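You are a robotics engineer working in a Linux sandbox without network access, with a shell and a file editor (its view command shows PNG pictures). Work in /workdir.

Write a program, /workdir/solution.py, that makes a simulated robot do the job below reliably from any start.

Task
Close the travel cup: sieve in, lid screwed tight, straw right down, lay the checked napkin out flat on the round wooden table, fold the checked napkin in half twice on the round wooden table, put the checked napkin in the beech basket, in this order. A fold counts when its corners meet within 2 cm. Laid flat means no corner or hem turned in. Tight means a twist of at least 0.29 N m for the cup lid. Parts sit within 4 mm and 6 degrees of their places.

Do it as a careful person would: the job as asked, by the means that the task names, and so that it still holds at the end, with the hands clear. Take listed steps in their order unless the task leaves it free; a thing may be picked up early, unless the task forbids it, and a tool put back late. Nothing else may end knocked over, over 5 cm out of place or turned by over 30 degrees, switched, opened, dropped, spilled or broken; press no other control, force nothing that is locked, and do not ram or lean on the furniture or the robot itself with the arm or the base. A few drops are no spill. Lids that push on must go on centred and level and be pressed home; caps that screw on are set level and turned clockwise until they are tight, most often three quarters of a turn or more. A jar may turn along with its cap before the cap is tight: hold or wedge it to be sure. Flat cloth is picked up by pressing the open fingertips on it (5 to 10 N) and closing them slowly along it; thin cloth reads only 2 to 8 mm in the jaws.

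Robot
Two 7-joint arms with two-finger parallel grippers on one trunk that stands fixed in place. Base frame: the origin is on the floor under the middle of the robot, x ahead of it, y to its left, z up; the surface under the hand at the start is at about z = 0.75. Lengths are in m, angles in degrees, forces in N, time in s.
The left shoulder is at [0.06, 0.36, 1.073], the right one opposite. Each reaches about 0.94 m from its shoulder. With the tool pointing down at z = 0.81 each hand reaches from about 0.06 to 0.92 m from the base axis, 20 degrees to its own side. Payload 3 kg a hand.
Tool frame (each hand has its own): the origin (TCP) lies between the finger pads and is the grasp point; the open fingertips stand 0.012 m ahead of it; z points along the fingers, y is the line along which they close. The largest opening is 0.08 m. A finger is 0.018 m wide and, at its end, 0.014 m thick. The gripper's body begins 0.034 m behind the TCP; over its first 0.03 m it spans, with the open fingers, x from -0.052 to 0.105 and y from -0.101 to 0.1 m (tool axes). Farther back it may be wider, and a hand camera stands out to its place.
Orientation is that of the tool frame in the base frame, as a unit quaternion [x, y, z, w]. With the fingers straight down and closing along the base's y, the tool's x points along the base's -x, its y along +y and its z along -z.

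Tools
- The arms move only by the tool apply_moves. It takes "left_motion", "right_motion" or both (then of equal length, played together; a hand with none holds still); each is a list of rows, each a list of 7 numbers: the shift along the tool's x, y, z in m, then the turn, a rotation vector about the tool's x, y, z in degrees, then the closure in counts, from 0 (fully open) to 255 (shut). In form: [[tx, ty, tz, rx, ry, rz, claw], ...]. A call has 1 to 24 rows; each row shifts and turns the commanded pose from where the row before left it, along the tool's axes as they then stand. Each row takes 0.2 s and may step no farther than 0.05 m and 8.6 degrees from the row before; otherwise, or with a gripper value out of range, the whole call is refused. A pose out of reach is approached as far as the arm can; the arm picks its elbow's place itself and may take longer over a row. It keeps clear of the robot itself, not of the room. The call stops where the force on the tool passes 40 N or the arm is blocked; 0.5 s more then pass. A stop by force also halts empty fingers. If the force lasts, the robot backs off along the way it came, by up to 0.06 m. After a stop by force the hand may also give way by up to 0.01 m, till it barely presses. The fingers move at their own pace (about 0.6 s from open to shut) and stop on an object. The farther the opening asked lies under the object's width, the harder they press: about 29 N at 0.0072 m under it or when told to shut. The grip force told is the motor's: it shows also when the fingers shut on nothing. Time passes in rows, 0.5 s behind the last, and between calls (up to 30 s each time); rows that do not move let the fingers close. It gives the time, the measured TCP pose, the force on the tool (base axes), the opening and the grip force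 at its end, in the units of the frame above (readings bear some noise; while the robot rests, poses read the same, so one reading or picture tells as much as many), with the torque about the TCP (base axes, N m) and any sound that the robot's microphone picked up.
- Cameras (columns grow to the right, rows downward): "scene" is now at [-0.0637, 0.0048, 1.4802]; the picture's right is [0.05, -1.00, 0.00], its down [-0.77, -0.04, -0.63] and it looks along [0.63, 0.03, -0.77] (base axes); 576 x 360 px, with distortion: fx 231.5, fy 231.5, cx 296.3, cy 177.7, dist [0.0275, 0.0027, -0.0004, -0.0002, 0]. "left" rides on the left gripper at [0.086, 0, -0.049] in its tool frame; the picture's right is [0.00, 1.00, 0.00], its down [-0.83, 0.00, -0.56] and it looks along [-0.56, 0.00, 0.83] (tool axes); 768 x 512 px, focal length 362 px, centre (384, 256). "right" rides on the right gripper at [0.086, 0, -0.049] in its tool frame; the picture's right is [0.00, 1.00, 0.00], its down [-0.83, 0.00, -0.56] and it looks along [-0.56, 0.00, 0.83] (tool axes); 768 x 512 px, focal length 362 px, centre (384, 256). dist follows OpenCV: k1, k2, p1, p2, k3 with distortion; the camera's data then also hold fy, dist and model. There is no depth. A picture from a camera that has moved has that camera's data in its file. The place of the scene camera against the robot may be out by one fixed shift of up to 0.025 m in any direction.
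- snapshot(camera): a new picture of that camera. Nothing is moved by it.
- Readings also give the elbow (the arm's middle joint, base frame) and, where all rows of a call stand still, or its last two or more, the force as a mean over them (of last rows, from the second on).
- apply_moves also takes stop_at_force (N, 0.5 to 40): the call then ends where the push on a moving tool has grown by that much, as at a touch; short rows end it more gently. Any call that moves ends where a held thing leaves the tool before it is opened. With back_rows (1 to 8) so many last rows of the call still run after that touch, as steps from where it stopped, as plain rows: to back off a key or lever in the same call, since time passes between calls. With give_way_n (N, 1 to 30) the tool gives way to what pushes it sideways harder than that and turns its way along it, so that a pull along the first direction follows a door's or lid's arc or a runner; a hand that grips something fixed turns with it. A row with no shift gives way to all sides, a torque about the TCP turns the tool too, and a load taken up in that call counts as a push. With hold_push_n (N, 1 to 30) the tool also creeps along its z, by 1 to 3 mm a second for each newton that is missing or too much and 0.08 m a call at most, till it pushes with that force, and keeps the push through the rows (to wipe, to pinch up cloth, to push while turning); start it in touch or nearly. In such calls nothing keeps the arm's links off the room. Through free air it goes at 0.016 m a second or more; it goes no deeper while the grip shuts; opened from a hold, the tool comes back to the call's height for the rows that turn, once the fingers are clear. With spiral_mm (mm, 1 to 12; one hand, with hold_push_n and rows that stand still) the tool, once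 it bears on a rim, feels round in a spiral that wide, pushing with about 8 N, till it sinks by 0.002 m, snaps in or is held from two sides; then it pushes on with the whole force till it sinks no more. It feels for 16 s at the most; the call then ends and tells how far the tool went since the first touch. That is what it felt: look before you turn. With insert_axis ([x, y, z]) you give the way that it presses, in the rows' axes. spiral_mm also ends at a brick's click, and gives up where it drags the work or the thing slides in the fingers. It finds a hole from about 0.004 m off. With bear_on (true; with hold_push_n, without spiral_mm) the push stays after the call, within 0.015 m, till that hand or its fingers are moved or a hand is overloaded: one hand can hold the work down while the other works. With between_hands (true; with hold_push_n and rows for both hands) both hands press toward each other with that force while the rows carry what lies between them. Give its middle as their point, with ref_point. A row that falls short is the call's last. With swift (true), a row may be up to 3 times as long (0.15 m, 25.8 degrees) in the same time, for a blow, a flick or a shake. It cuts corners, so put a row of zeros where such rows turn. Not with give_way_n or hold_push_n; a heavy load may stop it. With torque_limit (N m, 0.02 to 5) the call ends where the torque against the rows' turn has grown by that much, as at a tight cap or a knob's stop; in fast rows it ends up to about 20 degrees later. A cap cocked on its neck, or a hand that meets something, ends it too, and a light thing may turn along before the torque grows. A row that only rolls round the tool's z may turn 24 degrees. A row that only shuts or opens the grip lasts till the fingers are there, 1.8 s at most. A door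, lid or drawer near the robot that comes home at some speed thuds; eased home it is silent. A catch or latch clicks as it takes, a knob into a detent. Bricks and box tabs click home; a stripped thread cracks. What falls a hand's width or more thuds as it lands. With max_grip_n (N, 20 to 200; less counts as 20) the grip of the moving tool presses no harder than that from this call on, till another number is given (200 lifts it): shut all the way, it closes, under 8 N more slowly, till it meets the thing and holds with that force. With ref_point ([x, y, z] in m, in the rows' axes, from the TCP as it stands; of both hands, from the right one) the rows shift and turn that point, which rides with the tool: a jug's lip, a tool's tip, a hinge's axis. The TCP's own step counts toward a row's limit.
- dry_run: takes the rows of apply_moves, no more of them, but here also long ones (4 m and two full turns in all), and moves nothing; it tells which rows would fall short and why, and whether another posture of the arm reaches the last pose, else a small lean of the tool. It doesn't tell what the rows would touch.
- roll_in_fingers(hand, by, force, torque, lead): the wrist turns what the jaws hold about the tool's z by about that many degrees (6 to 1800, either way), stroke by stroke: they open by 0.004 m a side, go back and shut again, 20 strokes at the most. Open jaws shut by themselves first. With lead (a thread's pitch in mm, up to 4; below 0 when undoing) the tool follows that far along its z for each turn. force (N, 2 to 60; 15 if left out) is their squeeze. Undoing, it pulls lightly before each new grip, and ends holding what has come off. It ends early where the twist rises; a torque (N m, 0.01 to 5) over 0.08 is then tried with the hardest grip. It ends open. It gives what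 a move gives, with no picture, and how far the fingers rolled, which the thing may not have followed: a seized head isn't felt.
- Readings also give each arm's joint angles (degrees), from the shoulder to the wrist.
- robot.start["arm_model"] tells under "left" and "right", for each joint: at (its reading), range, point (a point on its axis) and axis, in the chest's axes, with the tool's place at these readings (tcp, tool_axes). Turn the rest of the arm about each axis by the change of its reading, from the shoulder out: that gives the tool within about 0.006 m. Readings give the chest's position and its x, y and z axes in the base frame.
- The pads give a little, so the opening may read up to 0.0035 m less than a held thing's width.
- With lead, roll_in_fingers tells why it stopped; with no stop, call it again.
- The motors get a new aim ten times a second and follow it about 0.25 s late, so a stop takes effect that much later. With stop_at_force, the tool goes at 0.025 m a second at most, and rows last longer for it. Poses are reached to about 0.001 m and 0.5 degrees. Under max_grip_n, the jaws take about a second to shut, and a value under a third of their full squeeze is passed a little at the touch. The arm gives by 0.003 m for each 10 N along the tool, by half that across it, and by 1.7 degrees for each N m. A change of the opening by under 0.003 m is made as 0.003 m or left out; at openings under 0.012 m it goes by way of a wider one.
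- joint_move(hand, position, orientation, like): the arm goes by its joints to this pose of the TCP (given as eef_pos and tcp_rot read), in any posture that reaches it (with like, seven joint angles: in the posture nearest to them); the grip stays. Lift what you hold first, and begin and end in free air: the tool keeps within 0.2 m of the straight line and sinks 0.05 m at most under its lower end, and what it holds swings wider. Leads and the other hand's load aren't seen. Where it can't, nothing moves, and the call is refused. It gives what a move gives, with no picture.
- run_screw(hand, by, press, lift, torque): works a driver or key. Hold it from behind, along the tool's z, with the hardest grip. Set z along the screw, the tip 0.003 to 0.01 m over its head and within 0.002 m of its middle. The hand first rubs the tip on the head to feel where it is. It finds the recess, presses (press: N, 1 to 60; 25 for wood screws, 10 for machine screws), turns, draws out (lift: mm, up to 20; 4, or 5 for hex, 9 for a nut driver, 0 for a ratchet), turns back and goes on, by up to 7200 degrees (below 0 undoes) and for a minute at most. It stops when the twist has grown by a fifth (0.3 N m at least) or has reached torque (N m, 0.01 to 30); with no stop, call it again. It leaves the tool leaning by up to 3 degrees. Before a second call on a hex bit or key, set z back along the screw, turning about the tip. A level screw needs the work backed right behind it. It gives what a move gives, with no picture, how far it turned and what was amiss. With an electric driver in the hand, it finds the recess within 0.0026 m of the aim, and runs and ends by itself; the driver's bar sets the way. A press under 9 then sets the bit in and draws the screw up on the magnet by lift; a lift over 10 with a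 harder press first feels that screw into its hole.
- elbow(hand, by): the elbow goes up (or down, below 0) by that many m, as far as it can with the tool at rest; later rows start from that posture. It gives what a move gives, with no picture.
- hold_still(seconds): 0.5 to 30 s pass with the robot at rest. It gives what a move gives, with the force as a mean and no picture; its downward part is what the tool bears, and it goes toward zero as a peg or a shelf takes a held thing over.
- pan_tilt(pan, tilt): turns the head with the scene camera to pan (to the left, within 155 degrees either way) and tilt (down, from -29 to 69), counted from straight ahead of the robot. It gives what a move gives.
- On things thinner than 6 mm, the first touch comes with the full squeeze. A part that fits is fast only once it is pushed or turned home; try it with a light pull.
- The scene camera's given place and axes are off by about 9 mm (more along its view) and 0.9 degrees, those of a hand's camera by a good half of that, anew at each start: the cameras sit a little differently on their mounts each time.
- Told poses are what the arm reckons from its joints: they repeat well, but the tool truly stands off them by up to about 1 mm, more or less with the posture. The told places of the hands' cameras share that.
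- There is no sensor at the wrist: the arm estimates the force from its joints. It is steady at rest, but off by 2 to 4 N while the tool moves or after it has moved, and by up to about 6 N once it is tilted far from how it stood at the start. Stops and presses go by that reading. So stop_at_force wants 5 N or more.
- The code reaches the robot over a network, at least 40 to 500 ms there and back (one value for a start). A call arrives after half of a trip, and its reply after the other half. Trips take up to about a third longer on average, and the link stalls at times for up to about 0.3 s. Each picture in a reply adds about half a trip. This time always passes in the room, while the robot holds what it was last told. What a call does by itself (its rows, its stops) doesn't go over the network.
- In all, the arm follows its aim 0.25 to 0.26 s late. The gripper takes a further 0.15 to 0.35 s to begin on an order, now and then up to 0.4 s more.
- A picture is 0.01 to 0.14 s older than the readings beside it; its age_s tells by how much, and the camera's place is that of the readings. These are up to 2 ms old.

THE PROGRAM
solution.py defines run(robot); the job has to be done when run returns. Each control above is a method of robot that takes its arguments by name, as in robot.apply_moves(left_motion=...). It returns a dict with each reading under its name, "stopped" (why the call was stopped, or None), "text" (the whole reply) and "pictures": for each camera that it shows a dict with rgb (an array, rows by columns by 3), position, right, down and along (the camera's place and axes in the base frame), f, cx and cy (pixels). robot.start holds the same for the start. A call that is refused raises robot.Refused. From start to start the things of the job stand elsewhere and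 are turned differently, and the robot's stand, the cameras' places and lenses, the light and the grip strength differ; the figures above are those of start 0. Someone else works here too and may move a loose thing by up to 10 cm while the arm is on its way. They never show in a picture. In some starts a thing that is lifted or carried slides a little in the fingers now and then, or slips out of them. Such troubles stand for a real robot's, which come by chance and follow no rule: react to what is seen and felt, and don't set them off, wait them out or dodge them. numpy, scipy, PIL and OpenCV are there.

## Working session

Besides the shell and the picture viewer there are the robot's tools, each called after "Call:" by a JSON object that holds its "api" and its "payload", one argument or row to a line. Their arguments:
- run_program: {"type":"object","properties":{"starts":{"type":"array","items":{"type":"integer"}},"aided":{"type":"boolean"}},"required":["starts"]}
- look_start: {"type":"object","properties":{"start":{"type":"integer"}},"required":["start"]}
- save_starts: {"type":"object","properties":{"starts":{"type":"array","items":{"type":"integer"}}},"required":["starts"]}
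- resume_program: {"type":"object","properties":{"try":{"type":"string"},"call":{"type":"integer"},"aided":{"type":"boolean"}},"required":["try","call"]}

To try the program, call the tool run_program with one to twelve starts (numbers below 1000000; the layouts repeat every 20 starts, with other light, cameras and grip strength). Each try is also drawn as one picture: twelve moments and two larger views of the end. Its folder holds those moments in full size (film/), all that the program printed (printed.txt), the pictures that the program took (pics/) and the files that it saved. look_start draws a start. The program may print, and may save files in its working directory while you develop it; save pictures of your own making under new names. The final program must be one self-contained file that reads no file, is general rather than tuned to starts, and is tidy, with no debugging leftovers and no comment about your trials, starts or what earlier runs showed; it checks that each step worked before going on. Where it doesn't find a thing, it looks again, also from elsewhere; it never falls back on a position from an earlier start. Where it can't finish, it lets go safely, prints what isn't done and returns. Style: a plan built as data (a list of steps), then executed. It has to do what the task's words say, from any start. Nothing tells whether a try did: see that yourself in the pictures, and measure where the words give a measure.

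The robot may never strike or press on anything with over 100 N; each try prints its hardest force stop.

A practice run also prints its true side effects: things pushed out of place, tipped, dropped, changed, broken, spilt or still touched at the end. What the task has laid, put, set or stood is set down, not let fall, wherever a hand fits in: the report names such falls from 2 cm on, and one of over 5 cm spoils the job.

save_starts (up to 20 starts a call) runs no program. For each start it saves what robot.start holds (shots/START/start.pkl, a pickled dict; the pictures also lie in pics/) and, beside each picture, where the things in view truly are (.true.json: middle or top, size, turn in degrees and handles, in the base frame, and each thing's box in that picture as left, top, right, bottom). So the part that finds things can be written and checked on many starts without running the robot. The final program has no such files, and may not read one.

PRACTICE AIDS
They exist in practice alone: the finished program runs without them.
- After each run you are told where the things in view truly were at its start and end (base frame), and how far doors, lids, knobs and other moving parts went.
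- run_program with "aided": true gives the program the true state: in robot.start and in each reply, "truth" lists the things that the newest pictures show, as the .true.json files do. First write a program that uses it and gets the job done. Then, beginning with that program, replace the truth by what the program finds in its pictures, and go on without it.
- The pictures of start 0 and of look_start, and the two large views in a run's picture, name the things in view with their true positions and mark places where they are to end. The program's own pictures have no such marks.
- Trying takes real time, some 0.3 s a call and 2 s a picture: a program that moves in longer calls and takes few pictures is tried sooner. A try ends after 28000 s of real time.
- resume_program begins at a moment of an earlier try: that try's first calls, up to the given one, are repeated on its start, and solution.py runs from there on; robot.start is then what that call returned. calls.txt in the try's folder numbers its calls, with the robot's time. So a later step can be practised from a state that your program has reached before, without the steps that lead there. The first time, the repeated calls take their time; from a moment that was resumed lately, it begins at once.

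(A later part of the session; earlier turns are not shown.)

View /workdir/tmp/m.png

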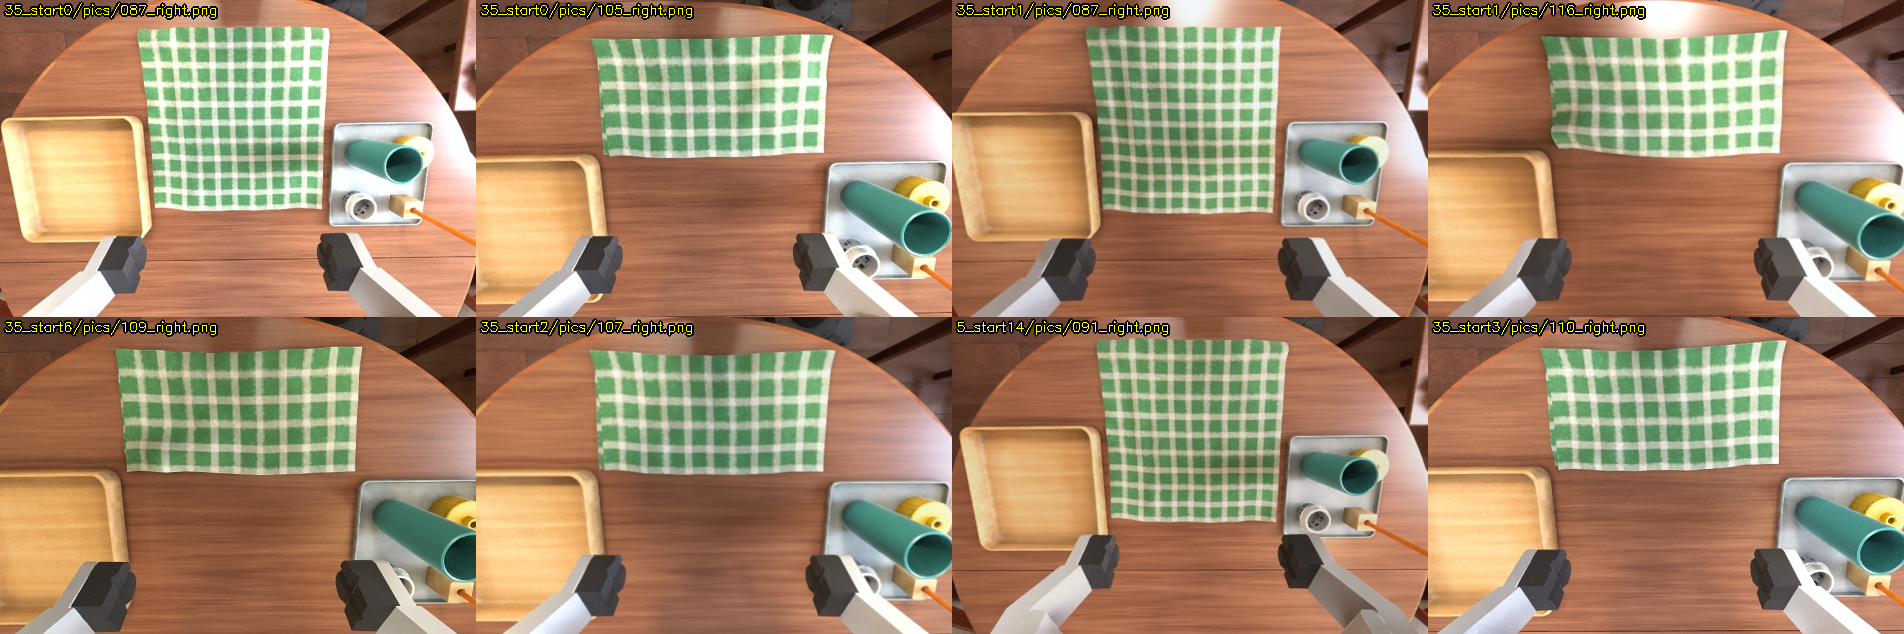

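```bash
cd /workdir; ls; ls runs | tail -30; wc -l src/*.py
```

```text
__pycache__
pics
runs
shots
solution.py
src
start0
tmp
tools
032_start0
032_start1
032_start10
032_start14
032_start15
032_start2
032_start3
032_start4
032_start5
032_start6
032_start8
032_start9
033_start0
033_start1
033_start10
033_start15
034_start0
034_start10
035_start0
035_start1
035_start10
035_start14
035_start15
035_start2
035_start3
035_start4
035_start5
035_start6
035_start8
035_start9
   87 src/a_head.py
  258 src/b_vision.py
   59 src/c_things.py
  137 src/d_napkin.py
  201 src/e_arms.py
  137 src/f_scene.py
  283 src/g_cup.py
  530 src/h_cloth.py
   56 src/y_plan.py
   69 src/z_practice.py
 1817 total
```

```bash
cd /workdir; cat src/h_cloth.py
```

```text
# ---------------------------------------------------------------- the napkin's steps

TOUCH = TABLE + 0.016
HELD = TABLE + 0.028
HALF = NAPKIN / 2
BASKET_FLOOR = TABLE + 0.005


def square_outline(long, wide):
    corners = rectangle(long, wide, 0.001)
    return np.vstack([corners[::8], hull(corners, corners[:, :2], 40)[0]])


def best_choice(cost, bounds):
    return differential_evolution(cost, bounds, popsize=8, maxiter=40, tol=0, atol=3e-5, polish=False, seed=0).x


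def side_by_side(middle, z, azimuth, half, pitch=0.0, splay=0.0, **more):
    """Waypoints for both hands, abreast of each other and with their cameras outward.

    `pitch` leans the fingers forward; `splay` leans the wrists apart, the right one 3 degrees less than the left.
    """
    forward, left = unit(azimuth), unit(azimuth + 90)
    leans = {"left": -splay * left, "right": max(splay - 3, 0) * left}
    return {hand: dict(to=at(middle + SIDE[hand] * half * left, z), azimuth=azimuth + 90 * SIDE[hand],
                       lean=pitch * forward + leans[hand], **more) for hand in HANDS}


def by_hand(*stages):
    """Turn stages that give each hand a waypoint into a list of waypoints for each hand."""
    return {hand: [stage[hand] for stage in stages] for hand in stages[0]}


class NapkinWork:
    """Flattens, folds and stows the napkin.

    The work is done in a lane: the free square of the table that lies nearest to the robot.
    """

    CORNER_INSET, CORNER_SPAN = 0.013, 0.04
    PINCH_INSET, PINCH_SPAN, PINCH_PUSH = 0.011, 0.06, 12
    END_INSET, END_SPAN, END_PUSH, END_TILT = 0.015, 0.078, 14, 1.5
    FLAP, CARRY = 0.072, 0.055
    STACK_SPAN, STACK_PUSH, STACK_TILT = 0.075, 12, 2
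    DRAW_PUSH, DRAW_TILTS = 7, (1, 2, 0.3, 1.5)

    def __init__(self, arms, scene):
        self.arms, self.scene = arms, scene
        self.centre, self.azimuth, self.seen, self.white = None, 0.0, None, {}
        self.fold_azimuth, self.loose_corner, self.floor, self.elbow = 0.0, None, TABLE, ELBOW_UP

    # -- looking

    def lane(self, along, across=0.0, z=TABLE):
        return at(self.centre + along * unit(self.azimuth) + across * unit(self.azimuth + 90), z)

    def choose_lane(self):
        square, near = square_outline(NAPKIN, NAPKIN), self.scene.napkin_place

        def cost(choice):
            gap = self.scene.free(placed(square, np.r_[choice[:2], 0, 0, 0, choice[2]])).min()
            return -min(gap, 0.012) + 0.02 * length(choice[:2]) + 1e-4 * abs(choice[2])

        choice = best_choice(cost, [(near[0] - 0.15, near[0] + 0.15), (near[1] - 0.2, near[1] + 0.2), (-20, 20)])
        self.centre, self.azimuth = at(choice, TABLE), choice[2]

    def napkin_in(self, view, height=0.001):
        others, colour = (self.scene.bodies().values(), pale) if self.floor == TABLE else ((), unwooden)
        return Napkin(view, self.scene.napkin_place, others, self.floor + height, colour)

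    def look(self, target=None, distance=0.42, height=0.001):
        """Look down on the whole napkin with the right hand, from elsewhere if the first view misses some of it."""
        target = self.lane(0) if target is None else at(target, TABLE)
        self.keep_left_clear()
        self.set_elbow(ELBOW_UP)
        self.seen = None
        for farther in (0.0, 0.05, 0.12):
            sight = looking_at(target, distance + farther, self.azimuth + 180, 24, 10)
            view = self.scene.view_from("right", dict(sight, jaws=OPEN))
            for name in ("tray", "basket", "lid"):
                self.scene.watch(view, name)
            try:
                self.seen = self.napkin_in(view, height)
            except Failed:
                continue
            target = self.scene.napkin_place = self.seen.middle
            if self.seen.whole:
                break
        if self.seen is None:
            raise Failed("the napkin is not to be seen")
        return self.seen

    def keep_left_clear(self):
        rest = self.lane(-0.15, 0.41, 1.0)
        if self.arms.place("left")[1] < rest[1] - 0.02:
            self.scene.travel("left", dict(to=rest, azimuth=90, lean=LEVEL, jaws=OPEN))

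    def set_elbow(self, elbow):
        if elbow != self.elbow:
            self.scene.travel("right", dict(to=(0.47, -0.46, 1.0), azimuth=270, lean=LEVEL, jaws=OPEN))
            self.arms.swing("right", elbow)
            self.elbow = elbow

    # -- handling

    def land(self, spots, push=8):
        """Set the fingertips down on their spots."""
        for hand, spot in spots.items():
            self.scene.travel(hand, dict(spot, z=TABLE + 0.085))
        self.arms.move({hand: [dict(z=spot["to"][2] + 0.02), dict(z=spot["to"][2], rows=2)]
                        for hand, spot in spots.items()})
        self.arms.feel({hand: [dict(rows=4)] for hand in spots}, hold_push_n=push)

    def slide(self, spot, azimuth, jaws, *way):
        """Draw the cloth over the table under the right hand's fingertips."""
        self.land({"right": dict(to=at(spot, TOUCH), azimuth=azimuth, lean=LEVEL, jaws=jaws)})
        self.arms.go("right", *way, dict(rows=1), step=0.012, turn=4, hold_push_n=8.5)
        self.arms.go("right", dict(z=TABLE + 0.07))

    def take_up(self, spots, closing, push):
        """Land, close the jaws along the cloth and lift it a little; `closing` gives a hand's next waypoints."""
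        arms = self.arms
        self.land(spots)
        for _ in range(4):
            if not arms.feel({hand: closing(hand) for hand in spots}, hold_push_n=push, max_grip_n=20):
                break
        arms.each(spots, dict(z=HELD, lean=LEVEL), dict(rows=2), max_grip_n=200)
        self.check_grip(spots)

    def check_grip(self, hands=HANDS):
        if not all(0.0008 < self.arms.width(hand) < 0.007 for hand in hands):
            raise Failed("the cloth is not in the jaws")

    def scoop(self, hems, inward, span, push=12, tilt=2, z=TOUCH, sides=SIDE):
        """Take hems: one finger pins the cloth while the other comes from the bare table and gathers it."""
        def closing(hand):
            left = max(self.arms.width(hand) - 0.013, 0)
            gather = dict(jaws=0.013 if left else 0, by=left / 2 * inward, rows=1 + int(left / 0.0045))
            return [gather, dict(jaws=0, by=0.004 * inward * (self.arms.width(hand) > 0.005)), dict(rows=2)]

        spots = {}
        for hand, hem in hems.items():
            spot = reaching(hand, at(hem + (span / 2 - 0.003) * inward, z), heading(inward) + 90 * sides[hand],
                            np.cross(inward, UP), 0.004)
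            spots[hand] = dict(spot, lean=spot["lean"] + tilt * inward, jaws=span)
        self.take_up(spots, closing, push)

    def draw_top(self, hem, tilt):
        """Pin the lower layers at a hem with one finger and draw the top layer up to it with the other."""
        way, obstacles = min(hem.short - 0.004, 0.04), self.scene.obstacles()
        place = at(hem.place - (hem.short + 0.019) / 2 * hem.outward, self.floor + TOUCH - TABLE + 0.001)
        spots = [reaching("right", place, heading(hem.outward) + turn, np.cross(hem.outward, UP), 0.004)
                 for turn in (-90, 90)]
        spots = [dict(spot, lean=spot["lean"] - tilt * hem.outward, jaws=hem.short + 0.014) for spot in spots]
        spot = max(spots, key=lambda spot: min(clearance(obstacles, spot), 0.006)
                   - 1e-5 * abs(wrap(spot["azimuth"] - MID_AZIMUTH["right"])))
        if clearance(obstacles, spot) > 0.003:
            self.land({"right": spot}, self.DRAW_PUSH)
            draw = dict(jaws=spot["jaws"] - way, by=way / 2 * hem.outward, rows=1 + int(way / 0.003))
            self.arms.feel({"right": [draw, dict(rows=2)]}, hold_push_n=self.DRAW_PUSH, max_grip_n=20)
            self.arms.go("right", dict(by=0.05 * UP))

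    def even_out(self, hems):
        """Draw the top layer out wherever it ends short; `hems` looks how the layers meet."""
        for tilt in self.DRAW_TILTS:
            hem = max(hems(), key=lambda hem: hem.short)
            if hem.short < 0.010:
                break
            self.draw_top(hem, tilt)

    def is_even(self, hems):
        shorts = np.maximum([hem.short for hem in hems()], 0)
        return length(shorts.reshape(-1, 2)).max() < 0.017

    def between_hands(self):
        """The middle between the hands, the direction square to their line, and half their spacing."""
        left, right = map(self.arms.place, HANDS)
        return (left + right) / 2, heading(left - right) - 90, length(left - right) / 2

    def carrying(self, keys, step, hinged=False):
        """Waypoints for both hands through keys of (middle, height, azimuth, half spacing), leaning as reach asks."""
        keys = np.array([np.r_[middle[:2], rest] for middle, *rest in keys])
        ways = {hand: [] for hand in HANDS}
        for before, after in zip(keys, keys[1:]):
            count = 1 + int((length((after - before)[:3]) + 0.003 * abs(after - before)[3]) / step)
            for key in np.linspace(before, after, count + 1)[1:]:
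                for hand, pose in side_by_side(at(key), *key[2:]).items():
                    ways[hand].append(reaching(hand, pose["to"], pose["azimuth"], unit(key[3]) if hinged else None))
        return ways

    def carry(self, *keys, step=0.025, hinged=False):
        self.arms.move(self.carrying(keys, step, hinged), step=1.5 * step)
        self.check_grip()

    def lift_off(self):
        self.arms.move({hand: [dict(by=0.05 * UP), dict(by=0.09 * UP + 0.04 * unit(self.azimuth + 120 * SIDE[hand]))]
                        for hand in HANDS})

    # -- laying it out flat

    def open_corner(self, napkin, hand, partner=None):
        """The open corner that suits a hand best; with a partner, one that shares a hem with it."""
        corners = [corner for corner in napkin.corners() if corner.doubt < 0.45
                   and (partner is None or (corner.white_hems - partner.white_hems) % 2)]
        if not corners:
            raise Failed("no corner of the napkin lies open")
        return min(corners, key=lambda corner: length(corner.tip - self.lane(-HALF, SIDE[hand] * HALF)) + corner.doubt / 3)

    def draw_out(self, napkin):
        """Draw a corner out of the heap, to where the left hand can take it."""
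        corner, toward = self.open_corner(napkin, "left"), unit(self.azimuth + 105)
        spot = corner.tip + 0.028 * unit(corner.inward)
        least = 0.11 if napkin.area < 0.6 * NAPKIN ** 2 else 0.0
        way = next((way for way in np.arange(least, 0.3, 0.005) if spare_reach(
            "left", dict(to=spot + way * toward + 0.01 * UP, azimuth=60, lean=LEVEL)) > 0.012), least)
        if way:
            self.slide(spot, corner.inward - 90, 0.012, dict(by=way * toward))
        return bool(way)

    def take_corner(self, hand, corner):
        inward = corner.inward + 45 * SIDE[hand]
        self.scoop({hand: corner.tip + self.CORNER_INSET * unit(inward - 90 * SIDE[hand])}, unit(inward), self.CORNER_SPAN)

    def drape(self):
        """Lift the held hem till the napkin hangs free, then lay it down from its far hem toward the robot."""
        arms, azimuth, half = self.arms, self.azimuth, HALF - self.CORNER_INSET
        middle, start, now = self.between_hands()
        top = (self.lane(-0.06), TABLE + 0.37, azimuth)
        self.carry((middle, HELD, start, now), (middle, TABLE + 0.05, start, min(now, half - 0.012)),
                   (self.lane(-0.07), TABLE + 0.17, azimuth, half - 0.012), (*top, half - 0.012), step=0.03)
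        arms.feel(self.carrying([(*top, half - 0.012), (*top, half + 0.002)], 0.025), stop_at_force=5)
        half, far = self.between_hands()[2] - 0.002, 0.17
        while spare_reach("left", reaching("left", self.lane(far, half, TABLE + 0.31), 90)) < 0.003:
            far -= 0.005
        curve = [(self.lane(far - back), TABLE + height, azimuth, half) for back, height in (
            (0, 0.335), (0.003, 0.30), (0.135, 0.195), (0.24, 0.095), (0.298, 0.05), (0.313, 0.035))]
        self.carry((*top, half), curve[0], step=0.03)
        arms.each(HANDS, dict(rows=3))
        self.carry(*curve)
        arms.each(HANDS, dict(jaws=0.06, by=-0.025 * unit(azimuth), rows=5), dict(rows=1), dict(z=TABLE + 0.06), step=0.01)
        self.lift_off()

    def flatten(self):
        self.choose_lane()
        napkin = self.look()
        if self.draw_out(napkin):
            napkin = self.look()
        first = self.open_corner(napkin, "left")
        near = self.open_corner(napkin, "right", first).tip
        self.scene.travel("right", dict(to=self.lane(-0.02, -0.2, 1.0), azimuth=self.azimuth + 230))
        self.take_corner("left", first)
        view = self.scene.view_from("right", looking_at(at(near, TABLE), 0.30, self.azimuth + 230, 20, 8))
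        self.take_corner("right", self.open_corner(self.napkin_in(view), "right", first))
        self.drape()
        far_left, far_right = self.look().quad(self.azimuth)[:2]
        far, forward = (far_left + far_right) / 2, unit(self.azimuth)
        pull = self.lane(HALF) - far
        pull += max(0.02 - pull @ forward, 0) * forward
        skew = wrap(heading(far_left - far_right) - 90 - self.azimuth)
        self.slide(far - 0.03 * forward, self.azimuth + 180, OPEN, dict(by=at(pull), turn=-skew, rows=2))

    def is_flat(self):
        napkin = self.look()
        tips = np.array([corner.tip for corner in napkin.corners() if corner.doubt < 0.6]).reshape(-1, 3)
        quad = napkin.quad(self.azimuth)
        sharp = all(length(tips - corner).min(initial=1) < 0.015 for corner in quad)
        return sharp and napkin.checks >= 98 and length(quad - np.roll(quad, 1, 0)).min() > NAPKIN - 0.015

    # -- the first fold

    def midline_spots(self, napkin):
        """Where the hands pinch the two ends of the line that halves the napkin."""
        far_left, far_right, near_right, near_left = napkin.quad(self.azimuth)
        left, back = normed(far_left + near_left - far_right - near_right), normed(near_left - far_left)
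        self.white = {"far": napkin.has_white_hem(-back), "left": napkin.has_white_hem(left)}
        ends = {}
        for hand, far, near in (("left", far_left, near_left), ("right", far_right, near_right)):
            outward, along = SIDE[hand] * left, normed(near - far)
            end = napkin.edge((far + near) / 2 - 0.04 * outward, outward)
            ends[hand] = end + napkin.seam(end, along, -outward, self.white["far"]) * along
        left = normed(ends["left"] - ends["right"])
        return {hand: dict(to=at(end - self.PINCH_INSET * SIDE[hand] * left, TOUCH + 0.001),
                           azimuth=heading(SIDE[hand] * left), lean=LEVEL, jaws=self.PINCH_SPAN)
                for hand, end in ends.items()}

    def margin(self, stages, obstacles):
        """The least room, in reach and from the things about, that the hands have at these waypoints."""
        return min(min(spare_reach(hand, pose), clearance(obstacles, pose))
                   for stage in stages for hand, pose in stage.items())
< truncated lines 291-294 >
...   azimuth, hang = self.azimuth + skew, HALF - self.PINCH_SPAN / 2 + 0.012
        end = self.lane(along - hang - 0.01, across)
        slope = [(height + 0.02, height) for height in np.linspace(hang, 0.045, 6)]
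        return [(end + ahead * unit(azimuth), TABLE + height, azimuth)
                for ahead, height in [(hang + 0.02, hang + 0.025), *slope, (0.01, 0.03), (0, 0.022)]]

    def tent_cost(self, along, across, skew, obstacles):
        curve = self.tent_curve(along, across, skew)
        end, _, azimuth = curve[-1]
        stages = [{hand: dict(reaching(hand, pose["to"], pose["azimuth"], unit(azimuth)), jaws=0)
                   for hand, pose in side_by_side(*key, HALF - self.PINCH_INSET).items()} for key in curve]
        pitches = np.array([pose["lean"] @ unit(azimuth) for stage in stages for pose in stage.values()])
        strip = placed(square_outline(HALF, NAPKIN), np.r_[end + 0.055 * unit(azimuth), 0, 0, azimuth])
        gap = min(self.margin(stages, obstacles), self.scene.free(strip, 0.015).min())
        return (-min(gap, 0.008) + 0.01 * (abs(along) + abs(across))
                + 1e-4 * (abs(skew) + 0.5 * pitches.max() - 2 * min(pitches.min() + 8, 0)))

    def fold_once(self):
        """Lift the napkin by its midline, so that both halves hang alike, and lay it down toward the robot."""
        arms, forward, obstacles = self.arms, unit(self.azimuth), self.scene.obstacles()
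        spots = self.midline_spots(self.seen)
        back = max(np.arange(0, 0.1, 0.005), key=lambda back: min(0.005, self.margin(
            [{hand: dict(spot, to=spot["to"] - back * forward) for hand, spot in spots.items()}], obstacles)) - back / 30)
        if back:
            spot = self.seen.quad(self.azimuth)[2:].mean(0) + 0.03 * forward
            while min(spare_reach("right", dict(to=at(spot - back * forward, TOUCH), azimuth=180, lean=LEVEL)),
                      self.scene.free(spot - back * forward)) < 0.005:
                spot += 0.005 * forward
            self.slide(spot, self.azimuth + 180, OPEN, dict(by=-back * forward, rows=2))
            spots = self.midline_spots(self.look())
        curve = self.tent_curve(*best_choice(lambda choice: self.tent_cost(*choice, obstacles),
                                             [(-0.03, 0.06), (-0.03, 0.03), (-12, 12)]))
        self.take_up(dict(reversed(spots.items())), lambda hand: [dict(jaws=0), dict(rows=2)], self.PINCH_PUSH)
        middle, start, half = self.between_hands()
        curve, half = [(*key, half - 0.0005) for key in curve], half - 0.0005
        forward = unit(curve[0][2])
        self.carry((middle, HELD, start, half), (middle, curve[0][1], start, half), curve[0], step=0.02, hinged=True)
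        arms.each(HANDS, dict(rows=3))
        self.carry(*curve, step=0.015, hinged=True)
        arms.each(HANDS, dict(jaws=0.03, by=-0.013 * forward - 0.001 * UP, rows=3),
                  dict(by=-self.PINCH_SPAN / 3 * forward + 0.003 * UP, rows=2), dict(z=TABLE + 0.05), step=0.012)
        self.lift_off()

    def is_folded_once(self):
        napkin = self.look(self.lane(-0.06), 0.34, 0.002)
        far, right, _, left = length((quad := napkin.quad(self.azimuth)) - np.roll(quad, -1, 0))
        return far < NAPKIN + 0.022 and max(left, right) < HALF + 0.022 and napkin.checks >= 45

    def strip_hems(self):
        napkin = self.look(self.lane(-0.06), 0.34, 0.002)
        far_left, far_right = napkin.quad(self.azimuth)[:2]
        left, white = heading(far_left - far_right), self.white
        return (napkin.hems(far_left, (left + 90, left + 180), (white["far"], white["left"]))
                + napkin.hems(far_right, (left + 90, left), (white["far"], not white["left"])))

    # -- the second fold

    def fold_stages(self, near, azimuth, drag):
        """The hands' waypoints that matter when the strip's end at `near` is scooped, drawn back and carried over."""
        forward, half = unit(azimuth), HALF / 2 + 0.002 - self.END_INSET
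        goal = near + (NAPKIN - drag - self.FLAP) * forward
        stages = [(near + 0.036 * forward, TOUCH, 0, 0, OPEN), (near + (self.FLAP - drag) * forward, HELD, -6, 6, 0),
                  (near + (self.FLAP - drag + self.CARRY) * forward, HELD + self.CARRY, 0, 6, 0),
                  (goal - self.CARRY * forward, TOUCH + self.CARRY, 0, 6, 0), (goal - 0.026 * forward, TOUCH, 10, 3, 0),
                  (goal + 0.01 * forward, TOUCH, 4, 3, OPEN), (goal + 0.045 * forward, TOUCH, 4, 3, OPEN)]
        return [side_by_side(place, z, azimuth, half, pitch, splay, jaws=jaws) for place, z, pitch, splay, jaws in stages]

    def fold_cost(self, middle, azimuth, drag, obstacles):
        forward = unit(azimuth)
        strip = placed(square_outline(NAPKIN + 0.01, HALF + 0.005), np.r_[middle, 0, 0, azimuth])
        packet = placed(square_outline(HALF + 0.01, HALF + 0.01), np.r_[middle + (HALF / 2 - drag) * forward, 0, 0, azimuth])
        gap = min(self.scene.free(np.vstack([strip, packet])).min(),
                  self.margin(self.fold_stages(middle - HALF * forward, azimuth, drag), obstacles))
        return -min(gap, 0.008) + 0.025 * drag - 0.018 * middle[0] + 1e-4 * abs(azimuth - self.azimuth)

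    def glide(self, outline, start, goal, grip_turn, overhang=0.02):
        """Slide the folded cloth past the things about; `start` and `goal` each give its middle and its azimuth."""
        way, turn = [], goal[1] - start[1]
        for share in np.linspace(0, 1, 10)[1:]:
            straight = start[0] + share * (goal[0] - start[0])
            places = grid(straight, 0.06 * (share < 1), 0.004).reshape(-1, 3)
            turned = placed(outline, [0, 0, 0, 0, 0, start[1] + share * turn])
            gaps = self.scene.free(places[:, None] + turned, overhang).min(1)
            worth = np.minimum(gaps, 0.012) - 0.1 * length(places - straight)
            way.append(dict(to=places[worth.argmax(), :2], turn=turn / 9))
        self.slide(start[0], start[1] + grip_turn, OPEN, *way)

    def turn_strip(self, napkin):
        """Turn the strip end on to the robot and slide it to where both hands can fold it."""
        obstacles = self.scene.obstacles()
        obstacles = obstacles[length((obstacles - self.centre)[:, :2]) < 0.35]
        along, across, skew, _ = best_choice(
            lambda c: self.fold_cost(self.lane(c[0], c[1]), self.azimuth + c[2], c[3], obstacles),
            [(-0.04, 0.12), (-0.09, 0.09), (-12, 12), (0, 0.2)])
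        quad, self.fold_azimuth = napkin.quad(self.azimuth), self.azimuth + skew
        start = (quad.mean(0), heading(quad[0] + quad[3] - quad[1] - quad[2]))
        self.glide(square_outline(NAPKIN + 0.01, HALF + 0.005), start, (self.lane(along, across), self.fold_azimuth), 270)

    def fold_twice(self):
        """Take the strip's near end by both corners and lay it on the far end."""
        arms = self.arms
        self.turn_strip(self.seen)
        napkin = self.look()
        far_left, far_right, near_right, near_left = quad = napkin.quad(self.fold_azimuth)
        azimuth = self.fold_azimuth = heading(far_left + far_right - near_left - near_right)
        forward, left, obstacles = unit(azimuth), unit(azimuth + 90), self.scene.obstacles()
        drag = min(np.arange(0, 0.2, 0.004), key=lambda drag: self.fold_cost(quad.mean(0), azimuth, drag, obstacles))
        hems, far = {}, {}
        for hand, near_corner, far_corner in (("right", near_right, far_right), ("left", near_left, far_left)):
            outward = SIDE[hand] * left
            side = napkin.edge(near_corner + 0.04 * (forward - outward), outward, 0.035)
            hems[hand] = napkin.edge(side - self.END_INSET * outward, -forward)
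            far[hand] = far_corner - drag * forward
        self.set_elbow(ELBOW_OUT)
        self.scoop(hems, forward, self.END_SPAN, self.END_PUSH, self.END_TILT, TOUCH + 0.001)
        middle, start, half = self.between_hands()
        middle, half = middle - drag * forward, half - 0.0005

        def goal():
            """The middle between the hands, and their azimuth, that lay the held corners on the far ones."""
            middle = (far["left"] + far["right"]) / 2 - self.FLAP * forward
            wanted = (far["right"] - middle) @ left + self.END_INSET + half
            return middle + wanted * left, azimuth + np.clip(wrap(heading(far["left"] - far["right"]) - 90 - azimuth), -6, 6)

        place, end = goal()
        arms.move(by_hand(side_by_side(middle + 0.7 * drag * forward, HELD, start, half, 0, 5),
                          side_by_side(middle, HELD, start, half, -6, 6),
                          side_by_side(middle + 0.01 * forward, HELD + 0.007, start, half, -6, 6),
                          side_by_side(middle + self.CARRY * forward, HELD + self.CARRY, start, half, 0, 6),
                          side_by_side(place - self.CARRY * forward, TOUCH + self.CARRY, end, half, 0, 6),
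                          side_by_side(place - 0.028 * forward, TOUCH + 0.03, end, half, 4, 4),
                          {hand: dict(rows=2) for hand in HANDS}), step=0.015)
        self.check_grip()
        for hand in HANDS:
            tip = self.napkin_in(self.scene.view(hand), 0.003).tip(far[hand], unit(azimuth + 45 * SIDE[hand]))
            far[hand] = far[hand] if tip is None else tip
        place, end = goal()
        self.lay_flap(place, end, half)
        self.loose_corner = far["right"]

    def lay_flap(self, place, azimuth, half):
        """Pin the held end down, and spread the gathered hem out ahead of the pinning finger, twice over."""
        arms, forward = self.arms, unit(azimuth)

        def hands(along, z, pitch, **more):
            return side_by_side(place + along * forward, z, azimuth, half, pitch, 3, **more)

        arms.move(by_hand(hands(-0.001, TOUCH + 0.005, 4), hands(0, TOUCH + 0.003, 4, rows=2)), step=0.015)
        arms.feel({hand: [dict(rows=4)] for hand in HANDS}, hold_push_n=6)
        arms.feel({hand: [dict(jaws=OPEN, by=0.039 * forward, rows=8), dict(rows=2)] for hand in HANDS}, hold_push_n=6)
        arms.move(by_hand(hands(0.037, TOUCH + 0.009, 4, rows=2, jaws=OPEN), hands(0.03, TOUCH + 0.06, 4),
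                          hands(-0.026, TOUCH + 0.06, 10, jaws=0.004), hands(-0.026, TOUCH + 0.003, 10, rows=4)), step=0.015)
        arms.feel({hand: [dict(rows=4)] for hand in HANDS}, hold_push_n=6)
        arms.feel({hand: [dict(jaws=OPEN, by=0.038 * forward + 0.001 * UP, lean=pose["lean"], rows=10), dict(rows=2)]
                   for hand, pose in hands(0, 0, 4).items()}, hold_push_n=6)
        arms.each(HANDS, dict(by=0.04 * UP, rows=3))
        self.lift_off()

    def packet(self):
        """Look straight down on the corner at which the napkin's own four corners lie; returns the packet's quad."""
        napkin = self.look(self.loose_corner + 0.035 * unit(self.fold_azimuth + 135), 0.32, 0.005)
        quad = napkin.quad(self.fold_azimuth)
        self.loose_corner, self.fold_azimuth = quad[1], heading(quad[3] - quad[1]) - 135
        return quad

    def packet_hems(self):
        tip, white = self.packet()[1], (not self.white["left"], not self.white["far"])
        return self.seen.hems(tip, (self.fold_azimuth + 180, self.fold_azimuth + 90), white)

    def is_folded_twice(self):
        quad = self.packet()
        return length(quad - np.roll(quad, 1, 0)).max() < HALF + 0.035 and self.seen.checks >= 22

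    # -- into the basket

    def stow(self):
        """Take the packet by its four corners together and lay it along a diagonal of the basket."""
        arms, scene = self.arms, self.scene
        self.find_basket()
        quad = self.packet()
        inward = normed(quad[3] - quad[1])
        tip = quad[1] + ((self.seen.outline - quad[1]) @ inward).min() * inward
        side = min((1, -1), key=lambda side: abs(wrap(heading(inward) + 90 * side - 270)))
        self.scoop({"right": tip}, inward, self.STACK_SPAN, self.STACK_PUSH, self.STACK_TILT, TOUCH + 0.002, {"right": side})
        azimuth = self.lay_in_basket(heading(inward), side, self.STACK_SPAN, 0.06)
        self.smooth(azimuth, side)

    def find_basket(self):
        scene = self.scene
        sight = looking_at(scene.place("basket"), 0.36, self.azimuth + 180, 24, 10)
        if not scene.refind([scene.view_from("right", sight)], "basket"):
            raise Failed("the basket is not to be seen")

    def lay_in_basket(self, inward, side, flap, opening):
        arms, basket, hang = self.arms, self.scene.place("basket"), HALF * np.sqrt(2) - flap + 0.004
        top, near = TOUCH + hang, flap - 0.135 + 0.017 * (flap < 0.05)

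        def laying(azimuth):
            return [reaching("right", at(basket + along * unit(azimuth), z), azimuth + 90 * side) for along, z in (
                (0.125, top + 0.055), (0.125, top), (near + 0.025, TABLE + 0.055), (near, TABLE + 0.035))]

        azimuth = min(self.scene.poses["basket"][5] + np.arange(45, 360, 90),
                      key=lambda azimuth: abs(wrap(azimuth - inward)) + 15 * length(laying(azimuth)[-1]["lean"]))
        arms.go("right", dict(by=0.5 * hang * unit(inward), z=top + 0.05, lean=LEVEL), dict(rows=3), step=0.02)
        way = laying(azimuth)
        arms.go("right", way[0], dict(rows=4), *way[1:], step=0.015, turn=5)
        self.check_grip(["right"])
        arms.go("right", dict(jaws=opening, by=-(opening / 2 - 0.003) * unit(azimuth), rows=6), dict(rows=2),
                dict(z=TABLE + 0.1))
        self.floor, self.scene.napkin_place = BASKET_FLOOR, basket
        self.loose_corner, self.fold_azimuth = basket - 0.11 * unit(azimuth), azimuth - 135
        return azimuth

    def smooth(self, azimuth, side):
        """Pin the packet near its middle and stroke it out toward its loose corners."""
        inward = unit(azimuth)
        spot = reaching("right", at(self.scene.place("basket") - 0.035 * inward, TOUCH + 0.009), azimuth + 90 * side,
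                        np.cross(inward, UP), 0.004)
        self.land({"right": dict(spot, jaws=0.004, lean=spot["lean"] - 8 * inward)}, 6)
        stroke = dict(jaws=OPEN, by=0.001 * UP - 0.038 * inward, lean=spot["lean"] - 3 * inward, rows=10)
        self.arms.feel({"right": [stroke, dict(rows=2)]}, hold_push_n=6)
        self.arms.go("right", dict(by=0.06 * UP, rows=3))

    def is_stowed(self):
        if not self.is_folded_twice():
            return False
        pose = self.scene.poses["basket"]
        inside = (self.seen.outline - pose[:3]) @ np.stack([unit(pose[5]), unit(pose[5] + 90)], 1)
        return np.abs(inside).max() < 0.114

    def let_go(self):
        """Set down whatever cloth the hands hold, open them and raise them."""
        arms = self.arms
        for hand in HANDS:
            if 0.0008 < arms.width(hand) < 0.02 and arms.aim[hand][2] > HELD + 0.03:
                arms.feel({hand: [dict(z=HELD + 0.03)]}, stop_at_force=10)
        arms.feel({hand: [dict(jaws=0.05), dict(rows=3), dict(z=max(arms.aim[hand][2], 0.88))] for hand in HANDS})
```

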